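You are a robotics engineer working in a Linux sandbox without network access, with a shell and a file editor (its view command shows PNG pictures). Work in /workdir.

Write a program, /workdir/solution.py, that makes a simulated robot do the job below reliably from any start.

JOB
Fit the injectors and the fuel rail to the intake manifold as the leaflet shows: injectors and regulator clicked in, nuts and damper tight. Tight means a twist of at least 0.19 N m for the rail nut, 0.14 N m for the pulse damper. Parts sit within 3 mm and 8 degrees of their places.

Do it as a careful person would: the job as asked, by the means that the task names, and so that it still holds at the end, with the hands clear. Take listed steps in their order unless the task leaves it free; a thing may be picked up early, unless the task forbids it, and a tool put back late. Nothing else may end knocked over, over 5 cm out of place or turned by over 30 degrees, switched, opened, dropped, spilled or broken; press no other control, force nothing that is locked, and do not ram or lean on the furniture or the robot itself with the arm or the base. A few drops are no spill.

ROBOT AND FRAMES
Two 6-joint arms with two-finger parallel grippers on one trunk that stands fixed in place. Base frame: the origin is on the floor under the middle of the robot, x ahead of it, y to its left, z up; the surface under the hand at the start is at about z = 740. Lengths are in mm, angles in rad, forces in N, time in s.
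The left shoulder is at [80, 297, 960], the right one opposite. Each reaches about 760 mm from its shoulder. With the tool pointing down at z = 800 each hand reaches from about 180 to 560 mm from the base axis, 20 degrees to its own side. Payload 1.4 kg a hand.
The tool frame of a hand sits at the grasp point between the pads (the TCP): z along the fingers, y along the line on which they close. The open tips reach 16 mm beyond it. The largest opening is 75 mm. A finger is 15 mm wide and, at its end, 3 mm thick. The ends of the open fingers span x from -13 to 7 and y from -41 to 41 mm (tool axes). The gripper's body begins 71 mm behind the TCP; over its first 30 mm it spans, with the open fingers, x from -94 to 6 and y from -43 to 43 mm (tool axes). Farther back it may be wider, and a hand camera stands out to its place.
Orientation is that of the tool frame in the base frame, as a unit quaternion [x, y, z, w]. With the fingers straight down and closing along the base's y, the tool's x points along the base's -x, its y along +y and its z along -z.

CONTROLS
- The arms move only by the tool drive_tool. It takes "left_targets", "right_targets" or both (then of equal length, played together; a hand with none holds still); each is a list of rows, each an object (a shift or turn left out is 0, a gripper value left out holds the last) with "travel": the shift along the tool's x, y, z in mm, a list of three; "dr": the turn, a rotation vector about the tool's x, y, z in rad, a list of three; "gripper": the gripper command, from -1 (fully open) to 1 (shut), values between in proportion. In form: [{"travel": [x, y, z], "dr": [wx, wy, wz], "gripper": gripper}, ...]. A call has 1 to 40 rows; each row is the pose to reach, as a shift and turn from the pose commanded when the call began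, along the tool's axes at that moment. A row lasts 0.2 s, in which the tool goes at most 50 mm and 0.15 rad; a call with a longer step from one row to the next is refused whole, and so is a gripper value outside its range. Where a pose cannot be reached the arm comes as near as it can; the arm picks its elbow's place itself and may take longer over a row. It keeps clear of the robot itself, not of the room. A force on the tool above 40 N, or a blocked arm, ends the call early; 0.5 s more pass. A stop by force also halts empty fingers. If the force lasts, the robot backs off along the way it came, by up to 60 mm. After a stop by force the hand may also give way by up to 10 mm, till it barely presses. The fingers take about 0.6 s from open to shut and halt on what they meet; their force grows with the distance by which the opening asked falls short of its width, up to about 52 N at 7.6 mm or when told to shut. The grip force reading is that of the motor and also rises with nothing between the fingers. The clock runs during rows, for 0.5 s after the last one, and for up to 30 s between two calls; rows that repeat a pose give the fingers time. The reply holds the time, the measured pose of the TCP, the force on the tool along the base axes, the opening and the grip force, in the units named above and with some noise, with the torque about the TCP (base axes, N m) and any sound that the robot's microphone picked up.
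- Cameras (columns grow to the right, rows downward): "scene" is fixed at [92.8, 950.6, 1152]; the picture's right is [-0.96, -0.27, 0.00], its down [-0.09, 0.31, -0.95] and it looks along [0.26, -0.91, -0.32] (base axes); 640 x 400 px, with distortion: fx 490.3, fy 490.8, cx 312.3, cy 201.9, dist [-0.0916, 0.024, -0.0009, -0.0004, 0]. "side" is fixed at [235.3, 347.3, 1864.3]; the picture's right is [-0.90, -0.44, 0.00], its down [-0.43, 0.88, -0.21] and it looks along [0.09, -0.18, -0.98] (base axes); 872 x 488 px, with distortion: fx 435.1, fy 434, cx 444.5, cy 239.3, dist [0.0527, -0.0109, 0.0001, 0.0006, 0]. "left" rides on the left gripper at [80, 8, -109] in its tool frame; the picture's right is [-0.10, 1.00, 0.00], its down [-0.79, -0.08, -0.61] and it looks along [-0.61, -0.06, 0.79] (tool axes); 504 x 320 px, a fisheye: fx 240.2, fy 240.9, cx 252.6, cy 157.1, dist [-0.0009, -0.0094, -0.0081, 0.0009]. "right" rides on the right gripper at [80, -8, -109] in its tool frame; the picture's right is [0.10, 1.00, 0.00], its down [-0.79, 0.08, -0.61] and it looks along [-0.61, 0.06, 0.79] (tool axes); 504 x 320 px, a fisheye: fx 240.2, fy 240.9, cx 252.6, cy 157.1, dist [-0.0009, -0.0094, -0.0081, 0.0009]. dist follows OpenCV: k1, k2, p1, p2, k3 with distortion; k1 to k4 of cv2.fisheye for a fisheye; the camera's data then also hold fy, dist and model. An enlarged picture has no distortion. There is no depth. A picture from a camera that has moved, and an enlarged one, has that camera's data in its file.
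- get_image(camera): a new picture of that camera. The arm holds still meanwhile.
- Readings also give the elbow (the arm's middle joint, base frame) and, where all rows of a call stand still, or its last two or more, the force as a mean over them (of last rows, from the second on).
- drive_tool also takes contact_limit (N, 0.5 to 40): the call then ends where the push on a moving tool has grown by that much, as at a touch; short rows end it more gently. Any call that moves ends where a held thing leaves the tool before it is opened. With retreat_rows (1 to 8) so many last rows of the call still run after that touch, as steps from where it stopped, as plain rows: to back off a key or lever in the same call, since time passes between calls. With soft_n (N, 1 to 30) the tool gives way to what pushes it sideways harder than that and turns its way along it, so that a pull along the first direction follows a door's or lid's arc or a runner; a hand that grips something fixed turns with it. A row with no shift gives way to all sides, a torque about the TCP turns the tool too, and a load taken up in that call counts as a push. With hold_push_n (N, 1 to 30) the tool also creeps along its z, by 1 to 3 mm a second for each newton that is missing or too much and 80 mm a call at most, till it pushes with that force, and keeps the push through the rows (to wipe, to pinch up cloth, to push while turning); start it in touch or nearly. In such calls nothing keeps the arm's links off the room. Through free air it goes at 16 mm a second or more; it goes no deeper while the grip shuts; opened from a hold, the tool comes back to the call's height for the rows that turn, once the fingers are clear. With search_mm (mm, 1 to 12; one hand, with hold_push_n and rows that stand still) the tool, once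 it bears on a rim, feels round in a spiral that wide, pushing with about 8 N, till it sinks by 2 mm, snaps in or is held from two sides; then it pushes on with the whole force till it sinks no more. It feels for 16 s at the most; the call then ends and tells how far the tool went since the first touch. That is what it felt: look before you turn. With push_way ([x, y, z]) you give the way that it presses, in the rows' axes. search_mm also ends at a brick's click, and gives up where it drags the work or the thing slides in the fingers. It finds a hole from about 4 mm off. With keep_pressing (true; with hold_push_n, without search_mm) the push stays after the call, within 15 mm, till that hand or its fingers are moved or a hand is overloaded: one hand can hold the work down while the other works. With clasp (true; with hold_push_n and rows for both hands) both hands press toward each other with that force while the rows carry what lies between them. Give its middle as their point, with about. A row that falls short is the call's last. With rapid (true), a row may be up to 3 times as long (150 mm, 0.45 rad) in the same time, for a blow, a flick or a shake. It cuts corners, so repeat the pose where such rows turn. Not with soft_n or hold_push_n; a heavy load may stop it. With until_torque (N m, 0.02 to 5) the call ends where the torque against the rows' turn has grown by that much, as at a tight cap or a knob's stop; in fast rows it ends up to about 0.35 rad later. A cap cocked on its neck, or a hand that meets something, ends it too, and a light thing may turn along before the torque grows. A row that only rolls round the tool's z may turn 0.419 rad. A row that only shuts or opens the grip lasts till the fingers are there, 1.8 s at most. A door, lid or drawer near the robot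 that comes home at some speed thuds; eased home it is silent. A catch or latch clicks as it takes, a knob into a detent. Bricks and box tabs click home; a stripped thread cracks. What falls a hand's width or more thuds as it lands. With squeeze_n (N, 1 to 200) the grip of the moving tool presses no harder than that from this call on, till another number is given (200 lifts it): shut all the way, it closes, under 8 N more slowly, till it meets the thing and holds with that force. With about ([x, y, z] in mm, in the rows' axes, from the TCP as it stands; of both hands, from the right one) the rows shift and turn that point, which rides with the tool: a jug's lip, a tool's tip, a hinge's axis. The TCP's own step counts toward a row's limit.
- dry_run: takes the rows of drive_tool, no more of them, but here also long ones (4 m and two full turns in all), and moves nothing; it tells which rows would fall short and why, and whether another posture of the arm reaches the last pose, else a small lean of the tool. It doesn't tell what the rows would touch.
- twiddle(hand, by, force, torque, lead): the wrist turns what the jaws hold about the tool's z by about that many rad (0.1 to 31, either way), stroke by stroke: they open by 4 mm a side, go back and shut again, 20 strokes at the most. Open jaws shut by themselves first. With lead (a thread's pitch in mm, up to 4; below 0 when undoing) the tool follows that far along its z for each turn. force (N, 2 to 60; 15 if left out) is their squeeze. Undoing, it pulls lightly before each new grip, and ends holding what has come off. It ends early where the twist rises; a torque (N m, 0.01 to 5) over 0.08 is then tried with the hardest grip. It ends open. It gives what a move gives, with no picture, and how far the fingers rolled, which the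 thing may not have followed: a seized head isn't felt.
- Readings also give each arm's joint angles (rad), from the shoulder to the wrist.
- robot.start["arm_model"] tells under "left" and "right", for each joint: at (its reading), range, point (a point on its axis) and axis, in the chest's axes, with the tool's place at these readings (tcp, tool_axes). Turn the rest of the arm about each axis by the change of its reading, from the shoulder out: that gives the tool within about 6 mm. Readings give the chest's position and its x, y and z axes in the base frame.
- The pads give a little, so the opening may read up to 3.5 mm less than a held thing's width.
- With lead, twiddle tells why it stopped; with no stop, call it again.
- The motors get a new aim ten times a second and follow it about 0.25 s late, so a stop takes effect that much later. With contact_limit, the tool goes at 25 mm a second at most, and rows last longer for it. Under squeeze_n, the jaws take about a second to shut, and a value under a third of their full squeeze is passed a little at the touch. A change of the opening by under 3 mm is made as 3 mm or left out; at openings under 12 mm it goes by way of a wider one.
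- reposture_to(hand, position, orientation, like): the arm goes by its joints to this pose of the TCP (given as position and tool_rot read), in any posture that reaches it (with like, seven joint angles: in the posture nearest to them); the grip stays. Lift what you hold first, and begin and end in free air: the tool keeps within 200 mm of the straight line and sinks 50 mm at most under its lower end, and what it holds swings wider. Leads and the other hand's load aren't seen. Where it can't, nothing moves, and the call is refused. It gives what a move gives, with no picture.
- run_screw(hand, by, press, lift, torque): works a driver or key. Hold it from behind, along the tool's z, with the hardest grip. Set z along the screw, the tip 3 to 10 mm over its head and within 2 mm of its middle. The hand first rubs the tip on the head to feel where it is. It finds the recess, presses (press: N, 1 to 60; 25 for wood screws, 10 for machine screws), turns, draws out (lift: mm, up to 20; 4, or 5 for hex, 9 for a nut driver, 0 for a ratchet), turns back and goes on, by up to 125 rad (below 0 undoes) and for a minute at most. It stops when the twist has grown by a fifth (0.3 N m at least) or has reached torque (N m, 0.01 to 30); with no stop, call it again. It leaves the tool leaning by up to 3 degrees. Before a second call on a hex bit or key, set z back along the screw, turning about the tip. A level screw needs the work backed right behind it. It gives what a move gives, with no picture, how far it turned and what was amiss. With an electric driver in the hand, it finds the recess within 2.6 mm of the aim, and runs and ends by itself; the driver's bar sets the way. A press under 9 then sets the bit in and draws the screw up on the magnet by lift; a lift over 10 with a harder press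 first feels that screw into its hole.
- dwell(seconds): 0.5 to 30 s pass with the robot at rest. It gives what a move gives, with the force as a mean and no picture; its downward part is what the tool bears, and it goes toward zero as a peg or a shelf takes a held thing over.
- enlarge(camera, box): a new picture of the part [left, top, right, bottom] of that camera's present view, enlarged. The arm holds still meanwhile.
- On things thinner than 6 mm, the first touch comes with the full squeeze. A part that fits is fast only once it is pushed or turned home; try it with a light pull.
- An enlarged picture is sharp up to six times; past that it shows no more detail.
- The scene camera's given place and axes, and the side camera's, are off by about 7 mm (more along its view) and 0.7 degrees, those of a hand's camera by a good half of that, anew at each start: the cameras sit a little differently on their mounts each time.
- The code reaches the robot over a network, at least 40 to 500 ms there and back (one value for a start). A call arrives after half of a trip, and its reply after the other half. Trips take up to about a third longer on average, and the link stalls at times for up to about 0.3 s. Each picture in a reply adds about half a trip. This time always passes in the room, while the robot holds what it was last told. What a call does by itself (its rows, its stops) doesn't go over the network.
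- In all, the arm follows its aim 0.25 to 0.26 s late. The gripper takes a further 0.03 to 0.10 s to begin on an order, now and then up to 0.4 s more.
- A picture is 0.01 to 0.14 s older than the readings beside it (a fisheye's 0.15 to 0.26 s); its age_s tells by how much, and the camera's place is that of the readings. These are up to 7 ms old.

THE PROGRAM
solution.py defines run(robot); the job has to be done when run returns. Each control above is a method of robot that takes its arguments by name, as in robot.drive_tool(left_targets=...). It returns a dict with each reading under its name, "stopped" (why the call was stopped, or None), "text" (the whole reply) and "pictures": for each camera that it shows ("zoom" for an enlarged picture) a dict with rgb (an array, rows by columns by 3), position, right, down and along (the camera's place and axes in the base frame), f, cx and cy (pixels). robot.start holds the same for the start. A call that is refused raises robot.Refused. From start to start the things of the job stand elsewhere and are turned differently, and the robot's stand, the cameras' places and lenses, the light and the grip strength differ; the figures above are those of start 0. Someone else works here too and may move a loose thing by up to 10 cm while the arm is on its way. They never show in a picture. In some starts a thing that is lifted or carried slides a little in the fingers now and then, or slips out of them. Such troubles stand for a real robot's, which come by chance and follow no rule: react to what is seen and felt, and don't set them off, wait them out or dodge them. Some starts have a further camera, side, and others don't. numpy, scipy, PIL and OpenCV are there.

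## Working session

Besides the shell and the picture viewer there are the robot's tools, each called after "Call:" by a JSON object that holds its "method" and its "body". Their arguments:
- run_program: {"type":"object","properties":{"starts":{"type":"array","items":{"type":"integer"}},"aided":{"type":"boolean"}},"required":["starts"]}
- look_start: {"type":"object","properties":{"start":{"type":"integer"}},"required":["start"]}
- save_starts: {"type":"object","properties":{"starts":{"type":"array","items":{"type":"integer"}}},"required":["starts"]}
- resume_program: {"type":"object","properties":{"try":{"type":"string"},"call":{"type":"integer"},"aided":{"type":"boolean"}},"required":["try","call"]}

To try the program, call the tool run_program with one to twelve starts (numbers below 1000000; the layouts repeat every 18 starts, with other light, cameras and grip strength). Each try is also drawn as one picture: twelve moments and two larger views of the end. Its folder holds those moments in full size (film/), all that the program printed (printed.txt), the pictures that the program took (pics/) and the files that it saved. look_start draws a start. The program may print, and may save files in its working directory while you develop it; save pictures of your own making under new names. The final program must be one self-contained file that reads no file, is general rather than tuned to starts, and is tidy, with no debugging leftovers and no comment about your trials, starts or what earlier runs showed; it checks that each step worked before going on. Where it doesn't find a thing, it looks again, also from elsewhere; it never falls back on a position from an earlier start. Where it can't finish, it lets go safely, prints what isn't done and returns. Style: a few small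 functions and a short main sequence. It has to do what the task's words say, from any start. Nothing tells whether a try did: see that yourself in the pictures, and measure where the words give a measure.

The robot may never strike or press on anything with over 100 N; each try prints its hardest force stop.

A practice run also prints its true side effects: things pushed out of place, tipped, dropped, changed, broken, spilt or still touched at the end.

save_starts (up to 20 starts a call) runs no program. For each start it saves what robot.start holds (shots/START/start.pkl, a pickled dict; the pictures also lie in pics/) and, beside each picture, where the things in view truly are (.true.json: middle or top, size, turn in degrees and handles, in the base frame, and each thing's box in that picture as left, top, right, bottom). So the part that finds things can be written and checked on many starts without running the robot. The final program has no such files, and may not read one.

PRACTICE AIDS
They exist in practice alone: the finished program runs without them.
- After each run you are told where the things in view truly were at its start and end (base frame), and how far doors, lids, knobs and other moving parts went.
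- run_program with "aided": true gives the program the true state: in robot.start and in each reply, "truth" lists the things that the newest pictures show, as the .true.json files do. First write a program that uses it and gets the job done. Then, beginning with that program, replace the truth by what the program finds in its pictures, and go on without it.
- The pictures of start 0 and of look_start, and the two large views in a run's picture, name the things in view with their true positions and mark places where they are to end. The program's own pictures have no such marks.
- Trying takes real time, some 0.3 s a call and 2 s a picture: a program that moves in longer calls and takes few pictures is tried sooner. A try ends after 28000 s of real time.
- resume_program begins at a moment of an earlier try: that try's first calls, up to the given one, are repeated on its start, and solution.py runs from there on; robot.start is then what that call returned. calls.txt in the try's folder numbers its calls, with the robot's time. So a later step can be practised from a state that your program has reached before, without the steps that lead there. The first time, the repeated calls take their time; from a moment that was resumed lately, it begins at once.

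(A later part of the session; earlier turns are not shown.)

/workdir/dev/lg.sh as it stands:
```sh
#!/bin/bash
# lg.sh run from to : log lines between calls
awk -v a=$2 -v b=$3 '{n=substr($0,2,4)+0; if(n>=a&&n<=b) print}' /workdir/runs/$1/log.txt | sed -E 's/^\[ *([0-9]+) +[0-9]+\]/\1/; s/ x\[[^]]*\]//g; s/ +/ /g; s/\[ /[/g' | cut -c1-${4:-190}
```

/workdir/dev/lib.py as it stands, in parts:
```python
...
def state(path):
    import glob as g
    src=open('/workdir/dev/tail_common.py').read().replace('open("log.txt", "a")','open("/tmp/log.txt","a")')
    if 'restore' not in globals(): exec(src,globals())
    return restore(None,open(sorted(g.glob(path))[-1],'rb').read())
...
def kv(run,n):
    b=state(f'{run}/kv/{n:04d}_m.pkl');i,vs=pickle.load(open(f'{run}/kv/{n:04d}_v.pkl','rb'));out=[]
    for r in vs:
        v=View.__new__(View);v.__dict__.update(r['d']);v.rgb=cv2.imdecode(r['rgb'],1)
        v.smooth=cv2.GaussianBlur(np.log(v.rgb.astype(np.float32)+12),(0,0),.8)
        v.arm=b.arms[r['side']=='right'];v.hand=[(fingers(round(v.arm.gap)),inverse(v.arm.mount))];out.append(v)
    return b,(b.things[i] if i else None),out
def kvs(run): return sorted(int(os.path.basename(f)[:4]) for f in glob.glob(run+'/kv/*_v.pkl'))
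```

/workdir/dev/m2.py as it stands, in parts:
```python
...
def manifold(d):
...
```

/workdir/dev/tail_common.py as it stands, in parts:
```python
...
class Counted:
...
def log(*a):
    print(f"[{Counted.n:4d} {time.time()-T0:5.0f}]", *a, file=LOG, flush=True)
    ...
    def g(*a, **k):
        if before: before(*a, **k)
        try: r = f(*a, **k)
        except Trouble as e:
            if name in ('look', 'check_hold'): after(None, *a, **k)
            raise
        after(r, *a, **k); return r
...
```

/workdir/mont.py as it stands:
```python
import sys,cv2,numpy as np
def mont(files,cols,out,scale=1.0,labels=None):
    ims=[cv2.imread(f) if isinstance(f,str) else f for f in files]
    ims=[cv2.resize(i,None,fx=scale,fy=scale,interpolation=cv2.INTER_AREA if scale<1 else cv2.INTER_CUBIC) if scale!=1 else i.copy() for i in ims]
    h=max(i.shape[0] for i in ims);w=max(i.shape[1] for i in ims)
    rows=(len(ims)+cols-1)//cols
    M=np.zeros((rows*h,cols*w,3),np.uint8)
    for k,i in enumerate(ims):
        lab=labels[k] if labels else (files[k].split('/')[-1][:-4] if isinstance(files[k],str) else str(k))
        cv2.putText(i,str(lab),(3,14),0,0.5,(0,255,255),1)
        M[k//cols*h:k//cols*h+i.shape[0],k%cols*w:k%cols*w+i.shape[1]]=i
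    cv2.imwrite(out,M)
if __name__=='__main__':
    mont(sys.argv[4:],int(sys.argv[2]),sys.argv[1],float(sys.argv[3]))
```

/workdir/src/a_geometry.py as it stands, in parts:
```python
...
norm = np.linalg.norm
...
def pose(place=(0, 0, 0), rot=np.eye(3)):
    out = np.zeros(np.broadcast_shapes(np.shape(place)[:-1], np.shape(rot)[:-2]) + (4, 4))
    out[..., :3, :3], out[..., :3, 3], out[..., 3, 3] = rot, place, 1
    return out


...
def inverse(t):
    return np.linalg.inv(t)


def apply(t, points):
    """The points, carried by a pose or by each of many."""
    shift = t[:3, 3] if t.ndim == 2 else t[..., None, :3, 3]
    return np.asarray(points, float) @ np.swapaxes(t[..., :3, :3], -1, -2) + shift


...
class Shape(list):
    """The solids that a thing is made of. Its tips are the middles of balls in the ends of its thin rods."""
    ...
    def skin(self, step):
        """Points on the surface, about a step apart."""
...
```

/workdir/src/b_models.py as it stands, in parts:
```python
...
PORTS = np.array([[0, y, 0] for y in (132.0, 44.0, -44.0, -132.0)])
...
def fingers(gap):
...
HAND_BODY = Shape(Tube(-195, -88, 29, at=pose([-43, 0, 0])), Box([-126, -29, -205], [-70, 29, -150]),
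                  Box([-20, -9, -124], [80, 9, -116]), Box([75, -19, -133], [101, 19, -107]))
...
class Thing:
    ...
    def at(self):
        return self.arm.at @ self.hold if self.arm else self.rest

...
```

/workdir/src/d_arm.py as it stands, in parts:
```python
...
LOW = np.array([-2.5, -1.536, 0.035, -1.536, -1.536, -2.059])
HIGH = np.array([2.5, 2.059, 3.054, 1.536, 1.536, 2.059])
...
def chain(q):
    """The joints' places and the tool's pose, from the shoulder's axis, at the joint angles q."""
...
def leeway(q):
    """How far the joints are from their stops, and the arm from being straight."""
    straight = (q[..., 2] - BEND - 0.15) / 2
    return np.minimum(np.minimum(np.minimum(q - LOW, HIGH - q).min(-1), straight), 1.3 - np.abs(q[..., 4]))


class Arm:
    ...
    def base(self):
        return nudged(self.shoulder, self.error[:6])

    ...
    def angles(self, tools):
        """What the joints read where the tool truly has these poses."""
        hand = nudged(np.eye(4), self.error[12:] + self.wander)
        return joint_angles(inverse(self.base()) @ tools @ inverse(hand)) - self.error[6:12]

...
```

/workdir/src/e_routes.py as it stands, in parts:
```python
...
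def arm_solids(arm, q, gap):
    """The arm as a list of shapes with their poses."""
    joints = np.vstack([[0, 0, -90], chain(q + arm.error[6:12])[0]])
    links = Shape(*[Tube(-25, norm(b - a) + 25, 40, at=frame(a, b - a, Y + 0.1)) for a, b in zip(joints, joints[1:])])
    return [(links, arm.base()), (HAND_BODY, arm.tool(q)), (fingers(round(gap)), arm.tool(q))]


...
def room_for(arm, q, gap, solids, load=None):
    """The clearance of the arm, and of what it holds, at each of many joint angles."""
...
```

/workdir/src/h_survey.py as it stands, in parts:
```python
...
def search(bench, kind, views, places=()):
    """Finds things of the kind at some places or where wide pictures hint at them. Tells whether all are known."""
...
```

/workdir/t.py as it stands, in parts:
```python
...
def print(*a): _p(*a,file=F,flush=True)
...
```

```bash
cd /workdir; for k in 0 1 6 7 9 11 3 4 5 8 10 14; do echo -n "$k: "; tail -1 runs/036_start$k/log.txt 2>/dev/null | cut -c1-60; ls runs/036_start$k | tr '\n' ' '; echo; done; df -h /workdir | tail -1; du -sh runs; dev/lg.sh 036_start11 135 780 170 | grep -E "FITTED|seated|grip r|grip l|push|press|TROUBLE" | head -70
```

```text
0: [1541  5668] ALL DONE
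calls.txt film film.png kv log.txt ov pics printed.txt solution.py st 
1: [1957  6041] ALL DONE
calls.txt film film.png kv log.txt ov pics printed.txt solution.py st 
6: [1762  5906] ALL DONE
calls.txt film film.png kv log.txt ov pics printed.txt solution.py st 
7: 
calls.txt film film.png kv log.txt ov pics printed.txt solution.py st 
9: [2130  6324] ALL DONE
calls.txt film film.png kv log.txt ov pics printed.txt solution.py st 
11: 
calls.txt film film.png kv log.txt ov pics printed.txt solution.py st 
3: [ 289  1992]     press9 False r F [-2.7 -1.   0.4] gap 12.8 
kv log.txt ov pics printed.txt solution.py st 
4: [ 241  1977]   measure 0.65 0.8s l[-0.5 -0.2 -0.2] r[-0.3  0
kv log.txt ov pics printed.txt solution.py st 
5: [ 118   329] inspect injector [486. 168. 756.] 0.66 [ 26.  1
kv log.txt ov pics printed.txt solution.py 
8: [ 109   329] inspect seal [414. 155. 773.] 0.76 [-63.2 253.5
kv log.txt ov pics printed.txt solution.py 
10: [ 138  1506] inspect injector [402. 208. 751.] 0.59 [-158.1 
kv log.txt ov pics printed.txt solution.py 
14: [ 555  4238] FITTED seal 1028s
kv log.txt ov pics printed.txt solution.py st 
/dev/vda        252G  4.3G   77G   6% /
2.8G	runs
170 push4 l F [-1.3 0.5 5.5] gap 20.8 load [0.8 46.1 40. ] z[-0.01 -0. 1. ]
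171 press4 False l F [2.5 -0.8 8.3] gap 20.8 load [1. 46.6 40.1] z[-0.01 -0. 1. ]
172 push3 l F [-0.1 -0.2 6. ] gap 20.8 load [0.9 46.3 40.3] z[-0.01 -0. 1. ]
182 seated True 2 true [426.0, 144.0, 789.0] -147.0 0
182 FITTED seal 348s
183 grip left seal h13 t0.00 [10.3 328.5 27.1] z[0.01 -0.01 1. ]
251 push4 l F [-1.4 0.6 6.4] gap 20.8 load [0.7 130.6 39.2] z[0. 0.01 1. ]
252 press4 False l F [-1.4 0.2 4.5] gap 20.6 load [0.6 129.8 39.1] z[0. 0.01 1. ]
253 push3 l F [-2.7 1.4 5.3] gap 20.8 load [0.7 129.9 39.2] z[0. 0.01 1. ]
263 seated True 2 true [425.0, 232.0, 789.0] -113.0 0
263 FITTED seal 434s
264 grip left seal h13 t0.00 [-18.8 356.2 27.1] z[0. -0.01 1. ]
302 push4 l F [2.4 -3. 6.9] gap 20.8 load [3. -130.2 41.2] z[-0.01 -0.02 1. ]
303 press4 False l F [-2.9 1.8 1.6] gap 20.8 load [3. -130.3 41.6] z[-0.01 -0.02 1. ]
304 push3 l F [-2.7 2.4 4.7] gap 20.8 load [3.1 -130.1 41.2] z[-0.01 -0.03 1. ]
314 seated True 2 true [425.0, -32.0, 789.0] -166.0 0
314 FITTED seal 510s
315 grip left seal h13 t0.00 [21.2 264.5 26.1] z[0.01 -0.01 1. ]
355 push4 l F [1.2 -0.2 6.2] gap 19.7 load [0.8 -43.8 40.8] z[0. -0. 1.]
356 press4 False l F [-2. 1.7 2.1] gap 19.7 load [0.4 -44.3 39.8] z[0. 0. 1.]
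357 push3 l F [1.1 0.1 4.3] gap 19.7 load [0.2 -44.4 39.7] z[0. 0. 1.]
367 seated True 2 true [425.0, 56.0, 789.0] 55.0 0
367 FITTED seal 591s
368 grip left injector h27 t1.50 [-148.5 444.8 9.9] z[0.23 -0.97 0. ]
390 grip right injector h72 t0.30 [13.3 1.1 190.3] z[-0.56 -0.81 0.17]
438 push4 r F [-0.4 -0.7 5.5] gap 9.9 load [0.3 -132.4 36.6] z[-0. -0. 1.]
439 press6 False r F [-4.2 -1.7 2.8] gap 9.9 load [-0.2 -131.8 36.7] z[-0. -0. 1.]
440 push3 r F [-2.4 -1.8 4. ] gap 9.9 load [-0.3 -131.5 36.4] z[-0. -0. 1.]
441 press23 True r F [-3.3 -2.5 3. ] gap 9.9 load [-0.5 -131.9 35.8] z[-0. 0. 1.]
451 seated True 2 true [416.0, -32.0, 816.0] -90.0 0
451 FITTED injector 733s
452 grip left injector h27 t1.50 [-162.6 260.4 9.6] z[0.19 -0.98 0.01]
474 grip right injector h72 t0.30 [35.4 -43. 240.6] z[-0.8 -0.56 0.23]
588 push4 r F [-1.7 2.3 7.2] gap 9.9 load [15. -45.7 46.1] z[-0.21 0.05 0.98]
589 press6 False r F [-3.5 -1.2 4.2] gap 9.9 load [15.2 -45.6 46.2] z[-0.22 0.06 0.97]
590 push3 r F [-2.6 -0.3 5. ] gap 9.9 load [15.3 -45.6 46. ] z[-0.22 0.06 0.97]
637 push4 r F [0.9 1.5 -0.2] gap 9.9 load [-1.4 -42.7 66.6] z[0.02 -0.02 1. ]
638 press6 False r F [0.3 0.4 0.9] gap 9.9 load [-1.5 -42.3 66.5] z[0.02 -0.02 1. ]
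639 push3 r F [1.2 0.1 -0.1] gap 9.9 load [-1.5 -42.3 66.5] z[0.02 -0.02 1. ]
640 push5 {'search_mm': 3} r F [-0.9 -2.1 0.7] gap 9.9 load [-1.6 -42. 65.8] z[0.02 -0.02 1. ]
686 push4 r F [0.3 1.2 0. ] gap 9.9 load [-0.7 -44.5 63.9] z[0.01 -0. 1. ]
687 press6 False r F [1.1 1.4 0.3] gap 9.9 load [-3.8 -44.9 62. ] z[0.02 0. 1. ]
688 push3 r F [-1.7 -2.4 -0.1] gap 9.9 load [-3.1 -45.3 61.8] z[0.02 0. 1. ]
689 press6 False r F [1.6 3.1 0.7] gap 9.9 load [-3.3 -45.3 60.7] z[0.02 0. 1. ]
690 push3 r F [1.8 2.6 0.6] gap 9.9 load [-3.4 -45.3 60.6] z[0.02 0. 1. ]
691 push5 {'search_mm': 3} r F [-3.4 -1.5 7.3] gap 9.9 load [0.7 -43.5 51.2] z[-0. 0.01 1. ]
723 push4 r F [0.9 2.5 5.7] gap 9.9 load [7.6 -43.3 46.1] z[-0.03 0. 1. ]
724 press6 False r F [-3.6 -5.4 4.4] gap 9.9 load [7.2 -43.1 45.7] z[-0.03 0.01 1. ]
725 push3 r F [-2.5 -5.1 4.7] gap 9.9 load [7.3 -43.2 45.8] z[-0.03 0.01 1. ]
726 push5 {'search_mm': 3} r F [-3.1 -3. 6.5] gap 9.9 load [9.2 -43.1 45. ] z[-0.06 0.02 1. ]
729 TROUBLE the injector does not go into its seat <enter <fit_part <carry_out
778 TROUBLE the right arm was stopped on its way <follow <follow_ <settle <slide <line_up <enter <fit_part <carry_out
```

```bash
cd /workdir; dev/lg.sh 036_start11 452 640 150 | head -50; nproc; free -g | head -2
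```

```text
452 grip left injector h27 t1.50 [-162.6 260.4 9.6] z[0.19 -0.98 0.01]
457 look left injector 0.60 moved [-1.6 0.7 1.1] [-164.6 260.9 10.7] z[0.2 -0.98 0.01]
461 look left injector 0.61 moved [-0.2 0.4 -0.2] [-164.9 261.3 10.9] z[0.2 -0.98 0. ]
467 gripped l F [0.3 0.6 0. ] gap 15.8 [-159.5 234.6 11.2]
470 hold left 0.63 [-0. 0.3 1.7 -0.2 -0.6 1.1] gap 15.8
474 hold left 0.63 [-0.1 0.2 -0.4 -0.9 0.2 -0.2] gap 15.8
474 grip right injector h72 t0.30 [35.4 -43. 240.6] z[-0.8 -0.56 0.23]
478 look right injector 0.63 moved [0.4 4.4 1.4] [34.9 -38.1 241.3] z[-0.78 -0.57 0.26]
485 look right injector 0.66 moved [-1.5 -0.9 0.6] [34. -39.6 242. ] z[-0.79 -0.55 0.25]
490 gripped r F [0.8 0.5 -0.3] gap 9.9 [-23. -78.8 260.3]
495 hold right 0.52 [-11.8 3.3 3.8 3.3 11.1 2. ] gap 9.9
505 measure 0.62 1.5s r[0. 1.6 -1.3] l[0.8 2.4 -2.9] hold[12.3 -2.9 0.1 -2. -11.2 -3.6] [11.1 -46.4 63.2] z[-0.18 0.05 0.98]
516 measure 0.62 0.9s r[-0.1 0.2 0.1] l[-0.2 -0.1 -0.5] hold[0.2 0.4 -0.3 0.5 -0.3 -0.8] [11.2 -45.8 63.4] z[-0.19 0.04 0.98]
527 measure 0.62 1.2s r[-0. 0. 0.1] l[-0. -0.2 -0. ] hold[-0.1 0. -0. 0. 0.1 -0.9] [11.2 -45.6 63.7] z[-0.19 0.04 0.98]
538 measure 0.61 8.1s r[-0.1 -0. -0. ] l[0. -0.1 -0.1] hold[0. 0. -0.1 0. -0.1 0.2] [11.2 -45.4 63.8] z[-0.19 0.04 0.98]
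549 measure 0.62 223.6s r[-0.3 0.4 0.1] l[-0.1 -0.3 -0. ] hold[-0. -0.1 -0.3 -0.1 -0.1 -3.8] [11. -44.9 64.2] z[-0.19 0.04 0.98]
560 measure 0.60 0.9s r[0. 0. -0.] l[-0.1 -0.2 0.2] hold[-0.1 -0.1 0.1 -0.1 0.1 -0.9] [11. -44.8 64.2] z[-0.19 0.04 0.98]
571 measure 0.60 1.1s r[0. -0. 0.] l[0. -0.1 -0.1] hold[0. -0. -0.1 -0. -0. -0.1] [11. -44.8 64.2] z[-0.19 0.04 0.98]
582 measure 0.60 1.1s r[-0. -0. -0.] l[-0. -0.1 -0. ] hold[-0. 0. 0. 0. 0. 0.] [11. -44.8 64.2] z[-0.19 0.04 0.98]
588 push4 r F [-1.7 2.3 7.2] gap 9.9 load [15. -45.7 46.1] z[-0.21 0.05 0.98]
589 press6 False r F [-3.5 -1.2 4.2] gap 9.9 load [15.2 -45.6 46.2] z[-0.22 0.06 0.97]
590 push3 r F [-2.6 -0.3 5. ] gap 9.9 load [15.3 -45.6 46. ] z[-0.22 0.06 0.97]
603 measure 0.51 3.9s r[-0.5 1. 0.9] l[0.9 0.7 0.8] hold[0.3 0.6 -0.1 0.5 -0.3 -0.1] [-0.1 -42.8 67. ] z[0.01 -0.01 1. ]
614 measure 0.53 2.6s r[0.1 -0.2 -0.2] l[-0. -0.4 -0.1] hold[-0. 0.5 0.4 0.6 0. -0.3] [0.1 -42.4 67.4] z[0.01 -0.03 1. ]
625 measure 0.52 4.4s r[0.1 -0.1 -0. ] l[0.1 -0.3 -0. ] hold[0.1 -0. -0.1 -0. -0. -0.2] [0.3 -42.4 67.4] z[0.01 -0.03 1. ]
636 measure 0.52 6.0s r[0.1 -0.1 -0.1] l[-0.2 0.1 0.1] hold[-0.1 -0.3 0.2 -0.6 0.3 1.1] [0.3 -42.8 67.5] z[0.02 -0.02 1. ]
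637 push4 r F [0.9 1.5 -0.2] gap 9.9 load [-1.4 -42.7 66.6] z[0.02 -0.02 1. ]
638 press6 False r F [0.3 0.4 0.9] gap 9.9 load [-1.5 -42.3 66.5] z[0.02 -0.02 1. ]
639 push3 r F [1.2 0.1 -0.1] gap 9.9 load [-1.5 -42.3 66.5] z[0.02 -0.02 1. ]
640 push5 {'search_mm': 3} r F [-0.9 -2.1 0.7] gap 9.9 load [-1.6 -42. 65.8] z[0.02 -0.02 1. ]
2
               total        used        free      shared  buff/cache   available
Mem:               3           0           3           0           0           3
```

```bash
cd /workdir; sed -n '496,520p' runs/036_start11/calls.txt | cut -c1-260; cat > /tmp/a.py <<'EOF'
import sys,time;sys.path.insert(0,'dev')
from lib import *
import lib
for n in (505,516,582,603,636):
    b,t,vs=kv('runs/036_start11',n);a=t.arm
    seat=b.manifold.at@pose(PORTS[2]+Z*60)
    print(n,a.q,leeway(a.q),'->',a.angles(seat@inverse(t.hold)),a.other.q)
print(LOW,HIGH)
EOF
OMP_NUM_THREADS=1 python3 /tmp/a.py
```

```text
496 809.7 s drive_tool
497 814.0 s drive_tool
498 817.6 s drive_tool
499 820.3 s drive_tool
500 821.6 s dwell
501 821.9 s get_image
502 822.5 s enlarge
503 824.0 s dwell
504 824.3 s get_image
505 824.8 s enlarge
506 828.1 s drive_tool
507 829.3 s drive_tool
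508 830.3 s drive_tool
509 831.3 s drive_tool
510 832.2 s drive_tool
511 833.6 s dwell
512 833.9 s get_image
513 834.3 s enlarge
514 835.7 s dwell
515 836.1 s get_image
516 836.5 s enlarge
517 839.1 s drive_tool
518 840.1 s drive_tool
519 841.2 s drive_tool
520 842.2 s drive_tool
505 [ 1.02  0.86  1.12  1.06  0.5  -1.64] 0.36369270302262996 -> [ 1.02  0.87  1.13  1.04  0.5  -1.63] [-0.17  0.29  1.56  1.1   0.75  1.37]
516 [ 1.02  0.86  1.12  1.06  0.5  -1.64] 0.3640348672562505 -> [ 0.96  0.87  1.02  1.16  0.31 -1.76] [-0.17  0.29  1.56  1.1   0.75  1.37]
582 [ 1.02  0.86  1.12  1.06  0.5  -1.64] 0.3638978799634495 -> [ 0.95  0.82  1.11  1.1   0.3  -1.88] [-0.17  0.3   1.56  1.1   0.75  1.37]
603 [ 0.94  0.81  1.1   1.11  0.29 -1.89] 0.17292152025386698 -> [ 0.95  0.82  1.11  1.1   0.3  -1.88] [-0.09  0.14  2.1   0.53  0.76  1.05]
636 [ 0.94  0.81  1.1   1.11  0.29 -1.89] 0.1727015413997246 -> [ 0.95  0.83  1.1   1.11  0.32 -1.88] [-0.09  0.14  2.1   0.53  0.76  1.05]
[-2.5  -1.54  0.04 -1.54 -1.54 -2.06] [2.5  2.06 3.05 1.54 1.54 2.06]
```

```bash
cd /workdir; cat > /tmp/a.py <<'EOF'
import sys,time;sys.path.insert(0,'dev')
from lib import *
import lib
def parts(a):
    j=apply(a.base(),np.vstack([[0,0,-90],chain(a.q+a.error[6:12])[0]]))
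    out={f'link{i}':j[i]+np.linspace(0,1,20)[:,None]*(j[i+1]-j[i]) for i in range(3)}
    for n,s in zip(('motor','body2','bracket','cam'),HAND_BODY): out[n]=apply(a.at,Shape(s).skin(8))
    out['fing']=apply(a.at,fingers(round(a.gap)).skin(8))
    return out
def rep(b,tag):
    A,Bb=[parts(a) for a in b.arms]
    d=sorted((norm(p[:,None]-q,axis=-1).min().round(),k,l) for k,p in A.items() for l,q in Bb.items())
    return f'{tag} {d[:3]}'.replace('np.float64','')
for n in (505,516,603,636,685,722):
    try: b,t,vs=kv('runs/036_start11',n)
    except Exception as e: continue
    a=t.arm
    print(rep(b,n),room_for(a,a.q[None],a.gap,arm_solids(a.other,a.other.q,a.other.gap)), b.arms[0].gap)
R=[]
for k in (0,1,6,7,9,11):
    for n in kvs(f'runs/036_start{k}')[::3]:
        b=state(f'runs/036_start{k}/kv/{n:04d}_m.pkl');A,Bb=[parts(a) for a in b.arms]
        R.append(min((norm(p[:,None]-q,axis=-1).min().round()-35*('link' in k1)-35*('link' in l),k,n,k1,l) for k1,p in A.items() for l,q in Bb.items()))
for r in sorted(R)[:25]: print(r)
EOF
OMP_NUM_THREADS=1 python3 /tmp/a.py
```

```text
505 [((32.0), 'fing', 'fing'), ((57.0), 'fing', 'motor'), ((66.0), 'fing', 'bracket')] [25.] 29.6
516 [((31.0), 'fing', 'fing'), ((56.0), 'fing', 'motor'), ((66.0), 'fing', 'bracket')] [25.] 29.6
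603 [((54.0), 'fing', 'fing'), ((54.0), 'fing', 'motor'), ((61.0), 'fing', 'body2')] [25.] 29.6
636 [((52.0), 'fing', 'fing'), ((52.0), 'fing', 'motor'), ((59.0), 'fing', 'body2')] [25.] 29.6
685 [((72.0), 'fing', 'motor'), ((77.0), 'fing', 'fing'), ((83.0), 'fing', 'body2')] [25.] 29.6
722 [((55.0), 'fing', 'body2'), ((58.0), 'fing', 'motor'), ((66.0), 'fing', 'fing')] [25.] 29.6
(np.float64(23.0), 6, 1162, 'fing', 'fing')
(np.float64(23.0), 7, 983, 'fing', 'fing')
(np.float64(25.0), 7, 641, 'fing', 'fing')
(np.float64(26.0), 6, 560, 'fing', 'fing')
(np.float64(26.0), 6, 1533, 'fing', 'fing')
(np.float64(26.0), 7, 190, 'cam', 'fing')
(np.float64(26.0), 7, 216, 'cam', 'fing')
(np.float64(27.0), 1, 174, 'cam', 'fing')
(np.float64(27.0), 1, 231, 'fing', 'fing')
(np.float64(27.0), 7, 508, 'fing', 'fing')
(np.float64(28.0), 0, 810, 'fing', 'body2')
(np.float64(28.0), 1, 262, 'fing', 'fing')
(np.float64(28.0), 1, 943, 'fing', 'fing')
(np.float64(28.0), 1, 1241, 'fing', 'body2')
(np.float64(28.0), 11, 451, 'fing', 'fing')
(np.float64(29.0), 0, 581, 'fing', 'fing')
(np.float64(29.0), 0, 841, 'fing', 'body2')
(np.float64(29.0), 0, 872, 'fing', 'body2')
(np.float64(29.0), 1, 301, 'fing', 'fing')
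(np.float64(29.0), 1, 508, 'fing', 'fing')
(np.float64(29.0), 1, 541, 'fing', 'fing')
(np.float64(29.0), 6, 867, 'fing', 'fing')
(np.float64(29.0), 9, 2006, 'fing', 'fing')
(np.float64(29.0), 11, 560, 'fing', 'fing')
(np.float64(30.0), 0, 1212, 'fing', 'fing')
```

```bash
cd /workdir; for k in 7 11; do grep -A40 Traceback runs/036_start$k/log.txt | grep -E "^  File" | sed -E 's/.*line [0-9]+, in //' | tr '\n' ' '; echo; done; dev/lg.sh 036_start7 1500 1740 150 | grep -v swing | cut -c1-170 | head -60;  dev/lg.sh 036_start7 1500 1630 150 | grep swing | cut -c1-150
```

```text
run body carry_out g look_for search g inspect g close_view go_and_see move follow_ follow 
run body carry_out g fit_part fetch pick_up park move follow_ follow drive call call 
1501 measure 0.65 1.7s l[-1.6 -2.4 0.3] r[0. -0.1 0.3] [0.5 -160.3 139.3] z[0. 0. 1.]
1501 seated True 2 true [475.0, -117.0, 902.0] -88.0 0
1501 FITTED regulator 2752s
1502 grip left damper h20 t0.90 [-86.1 -348.8 28.1] z[0.01 0.01 1. ]
1506 look left damper 0.69 moved [4.8 3.1 -0.2] [-81.1 -345.7 27.8] z[0. 0.01 1. ]
1509 look left damper 0.63 moved [0.6 -1.2 -0.3] [-80.5 -346.7 27.6] z[0.01 -0.01 1. ]
1515 gripped l F [-1.8 3.6 -0.2] gap 30.7 [-81.3 -345.1 45.9]
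1518 hold left 0.63 [0.2 0.3 3.3 0.2 -0.8 -0. ] gap 30.7
1528 measure 0.62 1.0s l[-0.9 0.7 -0.3] r[1.3 1.6 -0.9] hold[1. -1.6 -0.3 -1. -0.6 0. ] [-1.6 161.2 159.4] z[0.01 0.01 1. ]
1535 measure 0.58 1.1s l[0.1 0.4 -0.2] r[0.1 1.1 -0.6] hold[0.2 -0.2 -0.2 -0.7 -0.6 0.1] [1.8 161.4 153. ] z[0.01 0.01 1. ]
1546 measure 0.59 1.0s l[0.2 0.5 -0.5] r[-0.7 -0.1 0.1] hold[0.6 -0.9 0.1 0.3 0.6 0. ] [-0.7 161.5 150.2] z[-0.01 -0.01 1. ]
1553 measure 0.58 1.0s l[-0.6 -1.7 0.2] r[0.2 0.1 -0.1] hold[-0.6 0.5 0. -0.3 0.5 -0. ] [0.7 159.8 151.8] z[-0. -0.01 1. ]
1564 measure 0.60 0.9s l[0.2 0.5 -0. ] r[-0.1 -0.7 0.2] hold[-0.4 0.4 0.1 0.3 0. -0. ] [2.5 161.9 152.3] z[-0.01 -0. 1. ]
1575 measure 0.57 0.9s l[-0.3 -0.1 0.1] r[-0.3 0.6 -0.3] hold[0.6 -0.7 -0.1 -0.4 -0.3 0.1] [-0.6 160.7 150.6] z[0.01 -0. 1. ]
1578 push4 l F [-1. -1. 4.3] gap 30.7 load [4. 159.6 147.5] z[-0.01 0. 1. ]
1589 measure 0.62 0.6s l[0.5 0.2 0.2] r[0.8 0.8 -0.2] hold[-1.8 2.7 0.2 0.6 0.6 -0.1] [3. 162.3 158.3] z[-0.01 -0.01 1. ]
1600 measure 0.62 0.6s l[-0.4 0.9 0.2] r[0.4 1. -0.8] hold[-0.4 0.6 0. -0.4 0.1 -0.1] [1. 162.1 156.4] z[0.01 -0. 1. ]
1611 measure 0.63 0.6s l[0.7 0.2 0.3] r[0.3 -0.3 0.1] hold[0.1 0.1 0.1 1.3 0.1 -0. ] [1.5 161. 153.3] z[-0.02 0.01 1. ]
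1613 push4 l F [-2.3 -0.6 4.3] gap 30.7 load [7.6 161.6 148.5] z[-0.05 0.01 1. ]
1614 push5 {'search_mm': 3} l F [-1.9 -0.5 8.2] gap 30.7 load [9.4 162.1 146.3] z[-0.11 0.02 0.99]
1618 !! drive_tool None {} ['heard: thud']
1619 strokes left 0.83 ('t0.15', array([-4.97, -8.12]))
1619 strokes right -0.72 ('t1.05', array([-4.97, -6.02]))
1625 measure 0.31 1.6s l[0. 0. 0.] [0.9 161.3 144.1] z[0. 0. 1.]
1625 TROUBLE the damper is not where it was <screw_down <fit_part <carry_out
1629 recovered [475.92 207.79 899.07]
1629 LOOK_FOR damper [475.92 207.79 899.07]
1637 inspect damper [801. -333. 767.] 0.08 [316. -379.8 30.2] z[-0. 0. -1.]
1648 inspect damper [488. 230. 772.] 0.26 [14.7 209. 18. ] z[0. -1. 0.03]
1667 inspect damper [409. 192. 772.] 0.47 [-92.8 119.6 14.8] z[0.99 -0.14 -0.05]
1674 inspect damper [437. 161. 835.] 0.31 [-31.3 122.2 20. ] z[-0.02 -1. 0. ]
1675 inspect damper [407. 141. 772.] 0.19 [-54.7 91.3 9.9] z[-0.01 0.01 1. ]
1684 inspect damper [518. 201. 772.] 0.30 [47.1 120.5 19.2] z[0.18 0.98 0.01]
1703 inspect damper [393. -301. 793.] 0.10 [-98.2 -357.1 41.4] z[1. -0.04 0. ]
1706 inspect damper [487. -212. 793.] 0.09 [20.3 -285.2 43.2] z[0.15 0.99 -0.01]
1724 inspect damper [393. -301. 793.] 0.11 [-83.5 -385.9 39.2] z[0.05 1. -0.05]
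1727 inspect damper [487. -212. 793.] 0.09 [17.6 -283.2 40.9] z[0.28 0.96 -0. ]
1730 inspect damper [674. -385. 767.] 0.09 [167.3 -424. 15.6] z[0.3 -0.95 0. ]
1733 inspect damper [310. -413. 767.] 0.12 [-139.6 -510.9 17.9] z[0.41 0.91 0.01]
1736 inspect damper [520. -393. 767.] 0.08 [33.2 -454.4 15. ] z[0.86 0.51 -0. ]
1738 FORCE r F [2. 13.3 -7.1] gap 48.3 [72.6 -517.9 317.1]
1738 Traceback (most recent call last):
1615 swing 1.05 False [5.8 161.1 163.2] Mz 0.03 gap 30.7 z 146.6 true [482.0, 205.0, 906.0] -80.0 5
```

```bash
cd /workdir; dev/lg.sh 036_start11 880 960 150 | head; for k in 0 1 6 9; do echo == $k; dev/lg.sh 036_start$k 0 9999 150 | awk '/FITTED regul/{f=1} f' | grep -E "push|swing|tighten|strokes|seated" | sed -n '1,4p' | cut -c1-150; done
```

```text
883 measure 0.52 2.2s r[-0.3 0.6 0.5] l[-0.2 1.1 0.4] hold[-1.8 -1.1 -0.7 -1. 1.6 2.4] [-4.7 -46.6 64.4] z[0.05 0.02 1. ]
886 FORCE r F [-8.9 -9.1 5.3] gap 9.9 load [0.2 -48.2 61.3] z[-0. 0.02 1. ]
894 measure 0.52 2.5s r[-0.1 0.2 -0.5] l[-0.4 0.5 0.4] hold[-3.2 2.2 0.4 1.7 2.3 0.2] [-5.1 -40.3 53.8] z[0.06 -0.04 1. ]
903 measure 0.52 1.0s r[1.5 -1.1 0.7] l[-0.1 -0.4 -0. ] hold[0. -1.1 -0.5 -0.7 0.2 -1.4] [2.3 -47.1 59.1] z[0. 0.01 1. ]
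914 measure 0.53 1.0s r[-0.5 0.1 -0.7] l[0.1 -0.2 -0.1] hold[0. 0.1 0. 0.1 -0.1 0.1] [1.3 -47.5 57.3] z[0. 0.01 1. ]
925 measure 0.54 1.3s r[-0.1 0.2 0.2] l[-0. 0. -0.1] hold[0.2 -0.2 -0.4 -0.1 -0.1 -0.2] [1.3 -47.5 57.3] z[0. 0.01 1. ]
936 measure 0.56 1.0s r[-1. 1. -0.2] l[-0.1 0. 0.2] hold[0.2 0. 0.3 -0.1 -0.2 0.1] [-1.3 -43.8 57.3] z[0.01 0. 1. ]
937 push4 r F [-3.2 0. 5.4] gap 9.9 load [-0.6 -44.2 35.5] z[-0. 0.01 1. ]
938 press6 False r F [-4.3 -3.8 1.8] gap 9.9 load [-0.7 -44.1 36. ] z[0. 0.01 1. ]
939 push3 r F [-3. 0.3 5.3] gap 9.9 load [-0.4 -44.3 35.7] z[0. 0.01 1. ]
== 0
1478 push4 r F [-0.7 -2.1 4.7] gap 30.2 load [0.8 161.2 143.1] z[-0.01 -0.01 1. ]
1479 swing 1.05 False [-2. 157.4 162.4] Mz 0.02 gap 30.2 z 143.0 true [426.0, 160.0, 900.0] 4.0 0
1483 strokes left 0.85 ('t0.00', array([-4.97, -8.12]))
1483 strokes right -0.11 ('t0.75', array([-4.71, -5.76]))
== 1
1831 push4 r F [2.4 0.3 8.1] gap 30.2 load [-1.1 160.7 143. ] z[0.01 -0. 1. ]
1832 swing 1.05 False [-1.1 161. 163.1] Mz 0.09 gap 30.2 z 143.1 true [526.0, 60.0, 900.0] -84.0 0
1836 strokes left 0.22 ('t0.45', array([-6.28, -7.33]))
1836 strokes right -0.11 ('t0.75', array([-4.97, -6.02]))
== 6
1697 push4 r F [0. -1.1 8.7] gap 30.7 load [-1.2 159.9 144.1] z[0. 0. 1.]
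1698 swing 1.05 False [-1.6 158.3 163.5] Mz 0.07 gap 30.7 z 143.6 true [476.0, 109.0, 900.0] -52.0 0
1702 strokes left 0.74 ('t0.15', array([-5.24, -8.38]))
1702 strokes right -0.11 ('t0.75', array([-4.97, -6.02]))
== 9
2066 push4 r F [2.7 1.4 5.6] gap 30.2 load [-1.5 160.6 144.2] z[0. -0.01 1. ]
2067 swing 1.05 False [-0.1 161. 162.7] Mz 0.05 gap 30.2 z 142.7 true [476.0, 110.0, 900.0] -118.0 0
2071 strokes left 0.74 ('t0.15', array([-5.24, -8.38]))
2071 strokes right -0.03 ('t0.60', array([-4.97, -6.02]))
```

```bash
cd /workdir; cat > dev/st1.py <<'EOF'
import sys,re,glob
# per part: grips, measures, pushes
for d in sorted(sum([glob.glob('/workdir/runs/'+a) for a in sys.argv[1:]],[])):
    out=[];g=[];m=p=0;fl=''
    for l in open(d+'/log.txt'):
        x=re.search(r'\] grip (\w)\w+ (\w+) h(\S+) t(\S+)',l)
        if x: g.append(x[1]+x[4][:-1].lstrip('0'))
        if 'measure' in l and 'hold[' in l: m+=1
        if re.search(r'push[34] ',l) and not re.search('press',prev): p+=1
        if 'TROUBLE' in l: fl+='T'
        if 'PRESS_FLAT' in l: fl+='F'
        if 'heard: pop' in l: fl+='P'
        if 'thud' in l or 'left the tool' in l: fl+='D'
        x=re.search(r'FITTED (\w+)',l)
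        if x: out.append(f"{x[1][:3]}:{'>'.join(g)} m{m}{f' p{p}' if p>1 else ''}{' '+fl if fl else ''}");g=[];m=p=0;fl=''
        if '!!' not in l: prev=l
    print(d.split('/')[-1],' | '.join(out),*(['|| '+'>'.join(g),f'm{m} p{p}',fl] if g else []))
EOF
python3 dev/st1.py '036_start[01679]' 036_start11 036_start14
```

```text
036_start0 sea:l.1 m5 | sea:l.0 m4 | sea:l.0 m5 | sea:l.6 m2 | inj:l1.5>r.0 m4 | inj:l1.5>r.3 m3 | inj:l2.1>r1.5>l.3 m2 T | inj:l1.2>r.3 m3 | spa:r.1 m7 | spa:r.4 m2 | rai:r1.8 m2 | nut:r.1>r.1 m2 T | nut:r.6>r.6 m3 T | reg:r1.8>l.6 m4 | dam:r.7 m4
036_start1 sea:l.1 m2 | sea:r.6 m6 p2 F | sea:l.7 m3 | sea:l.7 m5 | inj:l1.2>r.3 m4 | inj:l1.2>l.9>r2.1>l.6 m2 T | inj:l.9>r2.1>l.6 m2 | inj:l1.5>r2.7>l.9 m7 | spa:r.4 m3 | spa:r.6 m5 | rai:r2.1 m8 | nut:r.3 m2 | nut:r.6 m5 | reg:r1.8>l2.4>r.3 m3 | dam:r.7 m4
036_start11 sea:l.1 m2 | sea:l.0 m5 | sea:l.0 m2 | sea:l.0 m2 | inj:l1.5>r.3 m3 | inj:l1.5>r.3 m37 p6 TT
036_start14 sea:l.0 m4 p2 F | sea:l.0 m8 | sea:l.6 m8 p2 F | sea:l.7>l.7 m4 T
036_start6 sea:l.0 m2 | sea:l.0 m8 p2 F | sea:l.6 m2 | sea:l.7 m4 | inj:l1.5>r.3 m2 | inj:l2.1>r.3 m5 p2 TP | inj:l1.5>r.0 m3 | inj:l1.2>r.6>r.6>l1.5>r.6 m11 p4 TTTT | spa:r.4 m2 | spa:r.6 m5 | rai:r2.1 m3 | nut:r.3 m5 | nut:r.6 m4 | reg:r1.8>l.9 m4 | dam:r.7 m5
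036_start7 sea:l.0 m7 | sea:l.1 m3 p2 F | sea:l.0 m7 | sea:l.6 m2 | inj:l2.1>r.3 m3 | inj:l1.5>r2.1>l.3 m2 | inj:l.9>r2.1>l.3 m2 | inj:l1.8>r2.4>l.3 m2 | spa:r.4 m3 | spa:l.7 m3 | rai:l1.2 m8 | nut:r.4 m2 | nut:l.7 m6 | reg:r1.8>l.9 m2 || l.9 m9 p2 DT
036_start9 sea:l.0 m2 | sea:l.0 m8 | sea:l.6 m5 p2 F | sea:l.7 m5 | inj:l1.5>r.3 m2 | inj:l1.2>r.0 m8 | inj:l2.1>r.3 m3 | inj:r1.3>r1.5>r.3>l1.5>r.6 m10 p4 PTT | spa:r.4 m2 | spa:r.6 m2 | rai:r1.8 m21 p3 | nut:r.3 m4 | nut:r.6 m3 | reg:r1.8>l.9 m7 | dam:r.7 m4
```

```bash
cd /workdir; dev/lg.sh 036_start6 520 960 150 | grep -vE "look |gripped|measure" | cut -c1-130
```

```text
528 hold left 0.50 [0.3 0.1 0.4 0.1 -0.5 -0.2] gap 15.5
531 hold left 0.57 [0.1 0.4 0.7 0.1 -0.2 0.2] gap 15.5
531 grip right injector h72 t0.30 [-32.1 127.6 270.4] z[0.1 -0.94 0.33]
551 hold right 0.55 [0.5 -1.4 0.7 -0.5 -0.6 -0.5] gap 9.9
580 push4 r F [-6. -2.6 6. ] gap 9.9 load [-0.4 -44.4 36.4] z[-0. -0. 1.]
581 !! drive_tool None {} ['heard: snap']
581 press6 True r F [3.2 2.7 5.7] gap 9.9 load [-1.2 -43.2 35.9] z[-0. -0.01 1. ]
582 push3 r F [-0.4 1. 5.7] gap 9.9 load [-1.3 -43.2 35.7] z[-0. -0.01 1. ]
583 press23 False r F [-5.4 -1.8 2.7] gap 9.9 load [-1.3 -42.5 35.3] z[-0. -0.01 1. ]
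584 press30 False r F [-6.5 -2.4 4.1] gap 9.9 load [-1.2 -43. 35.2] z[-0. -0.01 1. ]
585 press33 False r F [0.5 1.8 6.4] gap 9.9 load [-1.1 -43.2 35.3] z[-0. -0.01 1. ]
585 TROUBLE the injector does not click in <fit_part <carry_out
590 !! drive_tool None {} ['heard: pop']
590 recovered None
611 push4 r F [-2.1 -1.5 4.1] gap 9.9 load [-0.6 43.2 36.5] z[-0. -0. 1.]
612 press6 False r F [-4.2 -1.2 4.2] gap 9.9 load [-0.7 43.3 36.3] z[0. -0.01 1. ]
613 push3 r F [-5.9 -2.6 4.8] gap 9.9 load [-1.2 43.2 35.6] z[0.01 -0. 1. ]
614 !! drive_tool None {} ['heard: snap']
614 press23 True r F [-4. -1.6 4.6] gap 9.9 load [-1.3 43.9 34.9] z[0. -0. 1.]
624 seated True 2 true [466.0, -6.0, 816.0] -90.0 0
624 FITTED injector 1362s
626 grip left injector h27 t1.50 [33.2 212.3 10.8] z[-1. -0.08 0. ]
646 hold left 0.60 [0.4 1.5 1.4 1. -0. 3.9] gap 15.7
649 hold left 0.66 [0.1 0.5 0.1 0.2 -0.1 2.1] gap 15.5
649 grip right injector h72 t0.00 [5.8 89.5 230.8] z[-0.62 -0.73 0.28]
668 hold right 0.55 [0.3 0.4 0.9 -0.3 -1. -0.7] gap 9.9
700 push4 r F [0.1 0.1 5.6] gap 9.9 load [0.2 -44.8 35.8] z[-0. -0.01 1. ]
701 press6 False r F [-5.5 -1.5 3.2] gap 9.9 load [0.6 -45.2 35.7] z[-0.01 -0. 1. ]
702 push3 r F [-4. -2. 4.6] gap 9.9 load [0.6 -45.2 35.5] z[-0.01 -0. 1. ]
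703 !! drive_tool None {} ['heard: snap']
703 press23 True r F [-5.2 -1.7 2.6] gap 9.9 load [-0.2 -45.4 34.6] z[-0. 0. 1.]
713 seated True 2 true [466.0, -94.0, 816.0] -90.0 0
713 FITTED injector 1526s
715 grip left injector h27 t1.20 [167.7 329. 10.1] z[-0.76 0.65 0. ]
735 hold left 0.62 [-0.2 0.7 1.3 -0.5 0.2 -0.8] gap 15.5
738 hold left 0.62 [-0.3 0.1 0.5 0.6 0.2 1.5] gap 15.5
738 grip right injector h72 t0.60 [-127.2 108.5 243.2] z[-0.83 -0.24 0.51]
756 TROUBLE the right hand did not get the injector <grip <hand_over <fetch <fit_part <carry_out
761 recovered None
764 hold left 0.63 [0.1 -0. 0.4 0. -0.3 -0.5] gap 15.5
764 grip right injector h72 t0.60 [-126.8 106. 245.7] z[-0.82 -0.24 0.52]
784 hold right 0.48 [2. -0.7 -2.2 -1.2 2.4 0.1] gap 10.1
803 push4 r F [-3. -2.7 2.4] gap 10.1 load [0. 131.9 36.8] z[-0. -0. 1.]
804 press6 False r F [-3.1 -3.6 4.9] gap 10.1 load [-0.2 131.9 36.4] z[-0. 0. 1.]
805 push3 r F [-3.4 -2.6 4.5] gap 10.1 load [-0. 131.9 36.4] z[-0.01 0. 1. ]
806 press23 False r F [-5.2 -5.5 3.7] gap 10.1 load [0. 131.8 36.2] z[-0. -0. 1.]
807 press30 False r F [-3.3 -1.9 5.1] gap 10.1 load [0.1 131.8 36.4] z[-0. -0. 1.]
808 press33 False r F [-3.2 -2.1 5.5] gap 10.1 load [0.1 131.8 36.4] z[-0. -0. 1.]
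808 TROUBLE the injector does not click in <fit_part <carry_out
813 recovered None
846 push4 r F [1.9 3.7 6.6] gap 10.1 load [1.3 130.9 36.7] z[0. -0. 1.]
847 press6 False r F [1.6 4.5 6.7] gap 10.1 load [1.4 131.3 37. ] z[-0. -0.01 1. ]
848 push3 r F [1.3 1.1 5.6] gap 10.1 load [1.5 131. 36.6] z[-0. -0. 1.]
849 press23 False r F [1.1 1.7 5.1] gap 10.1 load [1.5 131. 36.6] z[-0. -0. 1.]
850 press30 False r F [0.3 1.7 4.7] gap 10.1 load [1.5 131. 36.6] z[-0. -0. 1.]
851 press33 False r F [-0.2 2. 5. ] gap 10.1 load [1.6 131. 36.6] z[-0. -0. 1.]
851 TROUBLE the injector does not click in <fit_part <carry_out
856 recovered None
901 push4 r F [-2.2 -1.1 4.8] gap 10.1 load [2.2 131.6 36. ] z[-0.01 -0. 1. ]
902 press6 False r F [-3.8 -2.1 5.3] gap 10.1 load [2.1 131.5 35.8] z[-0.01 -0. 1. ]
903 push3 r F [-3.7 -2.4 4.4] gap 10.1 load [2.1 131.5 35.8] z[-0.01 -0. 1. ]
904 press23 False r F [-3.6 -1.6 5.3] gap 10.1 load [2.2 131.5 35.8] z[-0.01 -0. 1. ]
905 press30 False r F [-2.2 -1.8 4.1] gap 10.1 load [2.2 131.5 35.8] z[-0.01 -0. 1. ]
906 press33 False r F [-3.2 0.1 4.7] gap 10.1 load [2.2 131.5 35.8] z[-0.01 -0. 1. ]
906 TROUBLE the injector does not click in <fit_part <carry_out
911 recovered None
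914 hold right 0.49 [-2.5 -0.1 0.1 -0.4 2.3 -0.9] gap 10.1
914 grip left injector h27 t1.50 [11.6 123. 276.9] z[-0.55 -0.5 0.67]
934 hold left 0.67 [0. -0.1 0.4 -0.1 0.2 -0.5] gap 15.8
937 hold left 0.67 [-0.1 0. 0. 0. 0.1 0.5] gap 15.8
937 grip right injector h72 t0.60 [24.8 135.5 186.3] z[-0.71 -0.61 0.35]
955 hold right 0.58 [1.1 0.4 -0.7 0. -0.3 0.6] gap 9.9
```

```bash
cd /workdir; dev/lg.sh 036_start6 756 1000 150 | grep -E "look |gripped|measure|press|seated" | cut -c1-150; ls runs/036_start6/ov | awk '$0>"0760" && $0<"0810"' | tr '\n' ' '
```

```text
768 look right injector 0.65 moved [3.1 0.7 -2.9] [-124.1 106.7 242.3] z[-0.82 -0.24 0.52]
773 look right injector 0.62 moved [-0.6 1.3 0. ] [-124.6 107.8 242.2] z[-0.82 -0.24 0.52]
779 gripped r F [0.6 0.4 0.4] gap 10.1 [-184.3 89.6 279.3]
793 measure 0.55 2.0s r[-1.1 0.9 -0.8] l[-0.3 0.3 0.4] hold[-1.9 0.3 2. 1. -2.6 -0.4] [-1.8 132.6 68.1] z[-0.04 -0.02 1. ]
802 measure 0.56 1.7s r[-0.7 0.2 -0.2] l[-0.1 -0.2 -0. ] hold[0.2 -0.1 -0.2 -0.1 0.1 0. ] [0.3 131.7 59.4] z[-0. 0. 1.]
804 press6 False r F [-3.1 -3.6 4.9] gap 10.1 load [-0.2 131.9 36.4] z[-0. 0. 1.]
806 press23 False r F [-5.2 -5.5 3.7] gap 10.1 load [0. 131.8 36.2] z[-0. -0. 1.]
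807 press30 False r F [-3.3 -1.9 5.1] gap 10.1 load [0.1 131.8 36.4] z[-0. -0. 1.]
808 press33 False r F [-3.2 -2.1 5.5] gap 10.1 load [0.1 131.8 36.4] z[-0. -0. 1.]
823 measure 0.60 1.3s r[0.8 -0.7 -0.5] l[0.2 0.9 1.1] hold[-1.1 -0. 0.1 -0. 0.8 0.5] [-1.2 131.5 63.8] z[0.02 0. 1. ]
834 measure 0.57 4.0s r[0.9 -0.6 0.5] l[2.5 0.4 0.8] hold[0.3 0.1 -0.2 0. 0.4 -0.3] [1.5 131.3 56.8] z[0.01 -0. 1. ]
845 measure 0.58 1.8s r[-0.3 0.1 0.4] l[0.3 -0.2 -0.3] hold[0.3 -0.1 -0.3 -0. 0.3 -0.8] [0.5 132.2 58.8] z[0. -0. 1.]
847 press6 False r F [1.6 4.5 6.7] gap 10.1 load [1.4 131.3 37. ] z[-0. -0.01 1. ]
849 press23 False r F [1.1 1.7 5.1] gap 10.1 load [1.5 131. 36.6] z[-0. -0. 1.]
850 press30 False r F [0.3 1.7 4.7] gap 10.1 load [1.5 131. 36.6] z[-0. -0. 1.]
851 press33 False r F [-0.2 2. 5. ] gap 10.1 load [1.6 131. 36.6] z[-0. -0. 1.]
867 measure 0.56 3.1s r[0.6 -0.9 -0.6] l[2.7 -0. 0.3] hold[-0.7 0.1 0. -0. 0.4 1. ] [-0.8 132.6 64.7] z[0.01 -0. 1. ]
878 measure 0.57 1.4s r[-0.4 0.6 0.4] l[-0.2 0.6 0.5] hold[-0. -0. -0.1 -0. 0. -0.5] [0.7 133.2 59.3] z[0. -0. 1.]
889 measure 0.57 1.4s r[-0.6 0.8 0.2] l[0.1 -0.6 -0.3] hold[0.1 0. -0. 0.1 0.1 -0.5] [0.3 133.3 58.2] z[0. -0.01 1. ]
900 measure 0.57 2.6s r[-0.4 0.4 -0.4] l[0.2 0. -0.1] hold[0.3 -0. 0.1 -0. -0.1 -1.6] [0.1 131.1 56.9] z[-0. 0. 1.]
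902 press6 False r F [-3.8 -2.1 5.3] gap 10.1 load [2.1 131.5 35.8] z[-0.01 -0. 1. ]
904 press23 False r F [-3.6 -1.6 5.3] gap 10.1 load [2.2 131.5 35.8] z[-0.01 -0. 1. ]
905 press30 False r F [-2.2 -1.8 4.1] gap 10.1 load [2.2 131.5 35.8] z[-0.01 -0. 1. ]
906 press33 False r F [-3.2 0.1 4.7] gap 10.1 load [2.2 131.5 35.8] z[-0.01 -0. 1. ]
919 look left injector 0.61 moved [-1.5 0.1 1.7] [10.3 123.3 279.2] z[-0.55 -0.51 0.66]
923 look left injector 0.62 moved [-0.2 -0.3 -0. ] [10.2 123. 279.1] z[-0.55 -0.51 0.66]
928 gripped l F [3.5 0.1 0.3] gap 15.8 [-4.5 108.6 297.4]
942 look right injector 0.61 moved [0.8 0.5 -3.1] [25.2 136.5 183.2] z[-0.7 -0.62 0.35]
946 look right injector 0.60 moved [1. -1.1 0.6] [25.9 135.5 183.7] z[-0.7 -0.62 0.36]
950 gripped r F [-0.1 0.1 1. ] gap 9.9 [-24.6 90.6 208.5]
963 measure 0.58 2.1s r[-0.6 -0.3 -0.6] l[-1.4 -0.4 -1.3] hold[0.4 -0.1 -0.5 -0.7 0.1 -0.7] [-1.3 129.1 62.3] z[-0. 0.01 1. ]
974 measure 0.60 1.3s r[-0.8 0.3 0.1] l[-0.3 0. 0.4] hold[-0.1 -0.1 0.1 -0.2 0. 0. ] [-0.9 132.3 57.2] z[0. 0. 1.]
976 press6 False r F [-3.1 -3.6 2.8] gap 9.9 load [1.1 133.2 36.3] z[-0.01 -0.01 1. ]
978 press23 True r F [-2.9 -1.2 6.2] gap 9.9 load [1. 131.9 35.3] z[-0.01 -0.01 1. ]
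988 measure 0.63 1.9s r[-0.3 0.9 0.3] l[0.2 -0.1 -0.3] [-0.4 132.5 36.2] z[0. -0. 1.]
988 seated True 2 true [466.0, 82.0, 816.0] -90.0 0
993 look right spacer 0.72 moved [-0.2 2.2 -0.4] [23.3 -328.2 26.8] z[-0.02 0.02 1. ]
996 look right spacer 0.71 moved [-0. -1. 0.4] [22.9 -329.1 27.2] z[0. 0.01 1. ]
1000 gripped r F [-1.7 0.7 1. ] gap 17.6 [22.9 -328. 53.7]
0764_hold0.jpg 0768_look.jpg 0773_look.jpg 0784_hold0.jpg 0793_m1.jpg 0793_m3.jpg 0802_m1.jpg 0802_m3.jpg 
```

```bash
cd /workdir; python3 mont.py /tmp/m.png 3 1 runs/036_start6/ov/{0784_hold0,0802_m1,0802_m3,0955_hold0,0974_m1,0974_m3}.jpg
```

```text
(no output)
```

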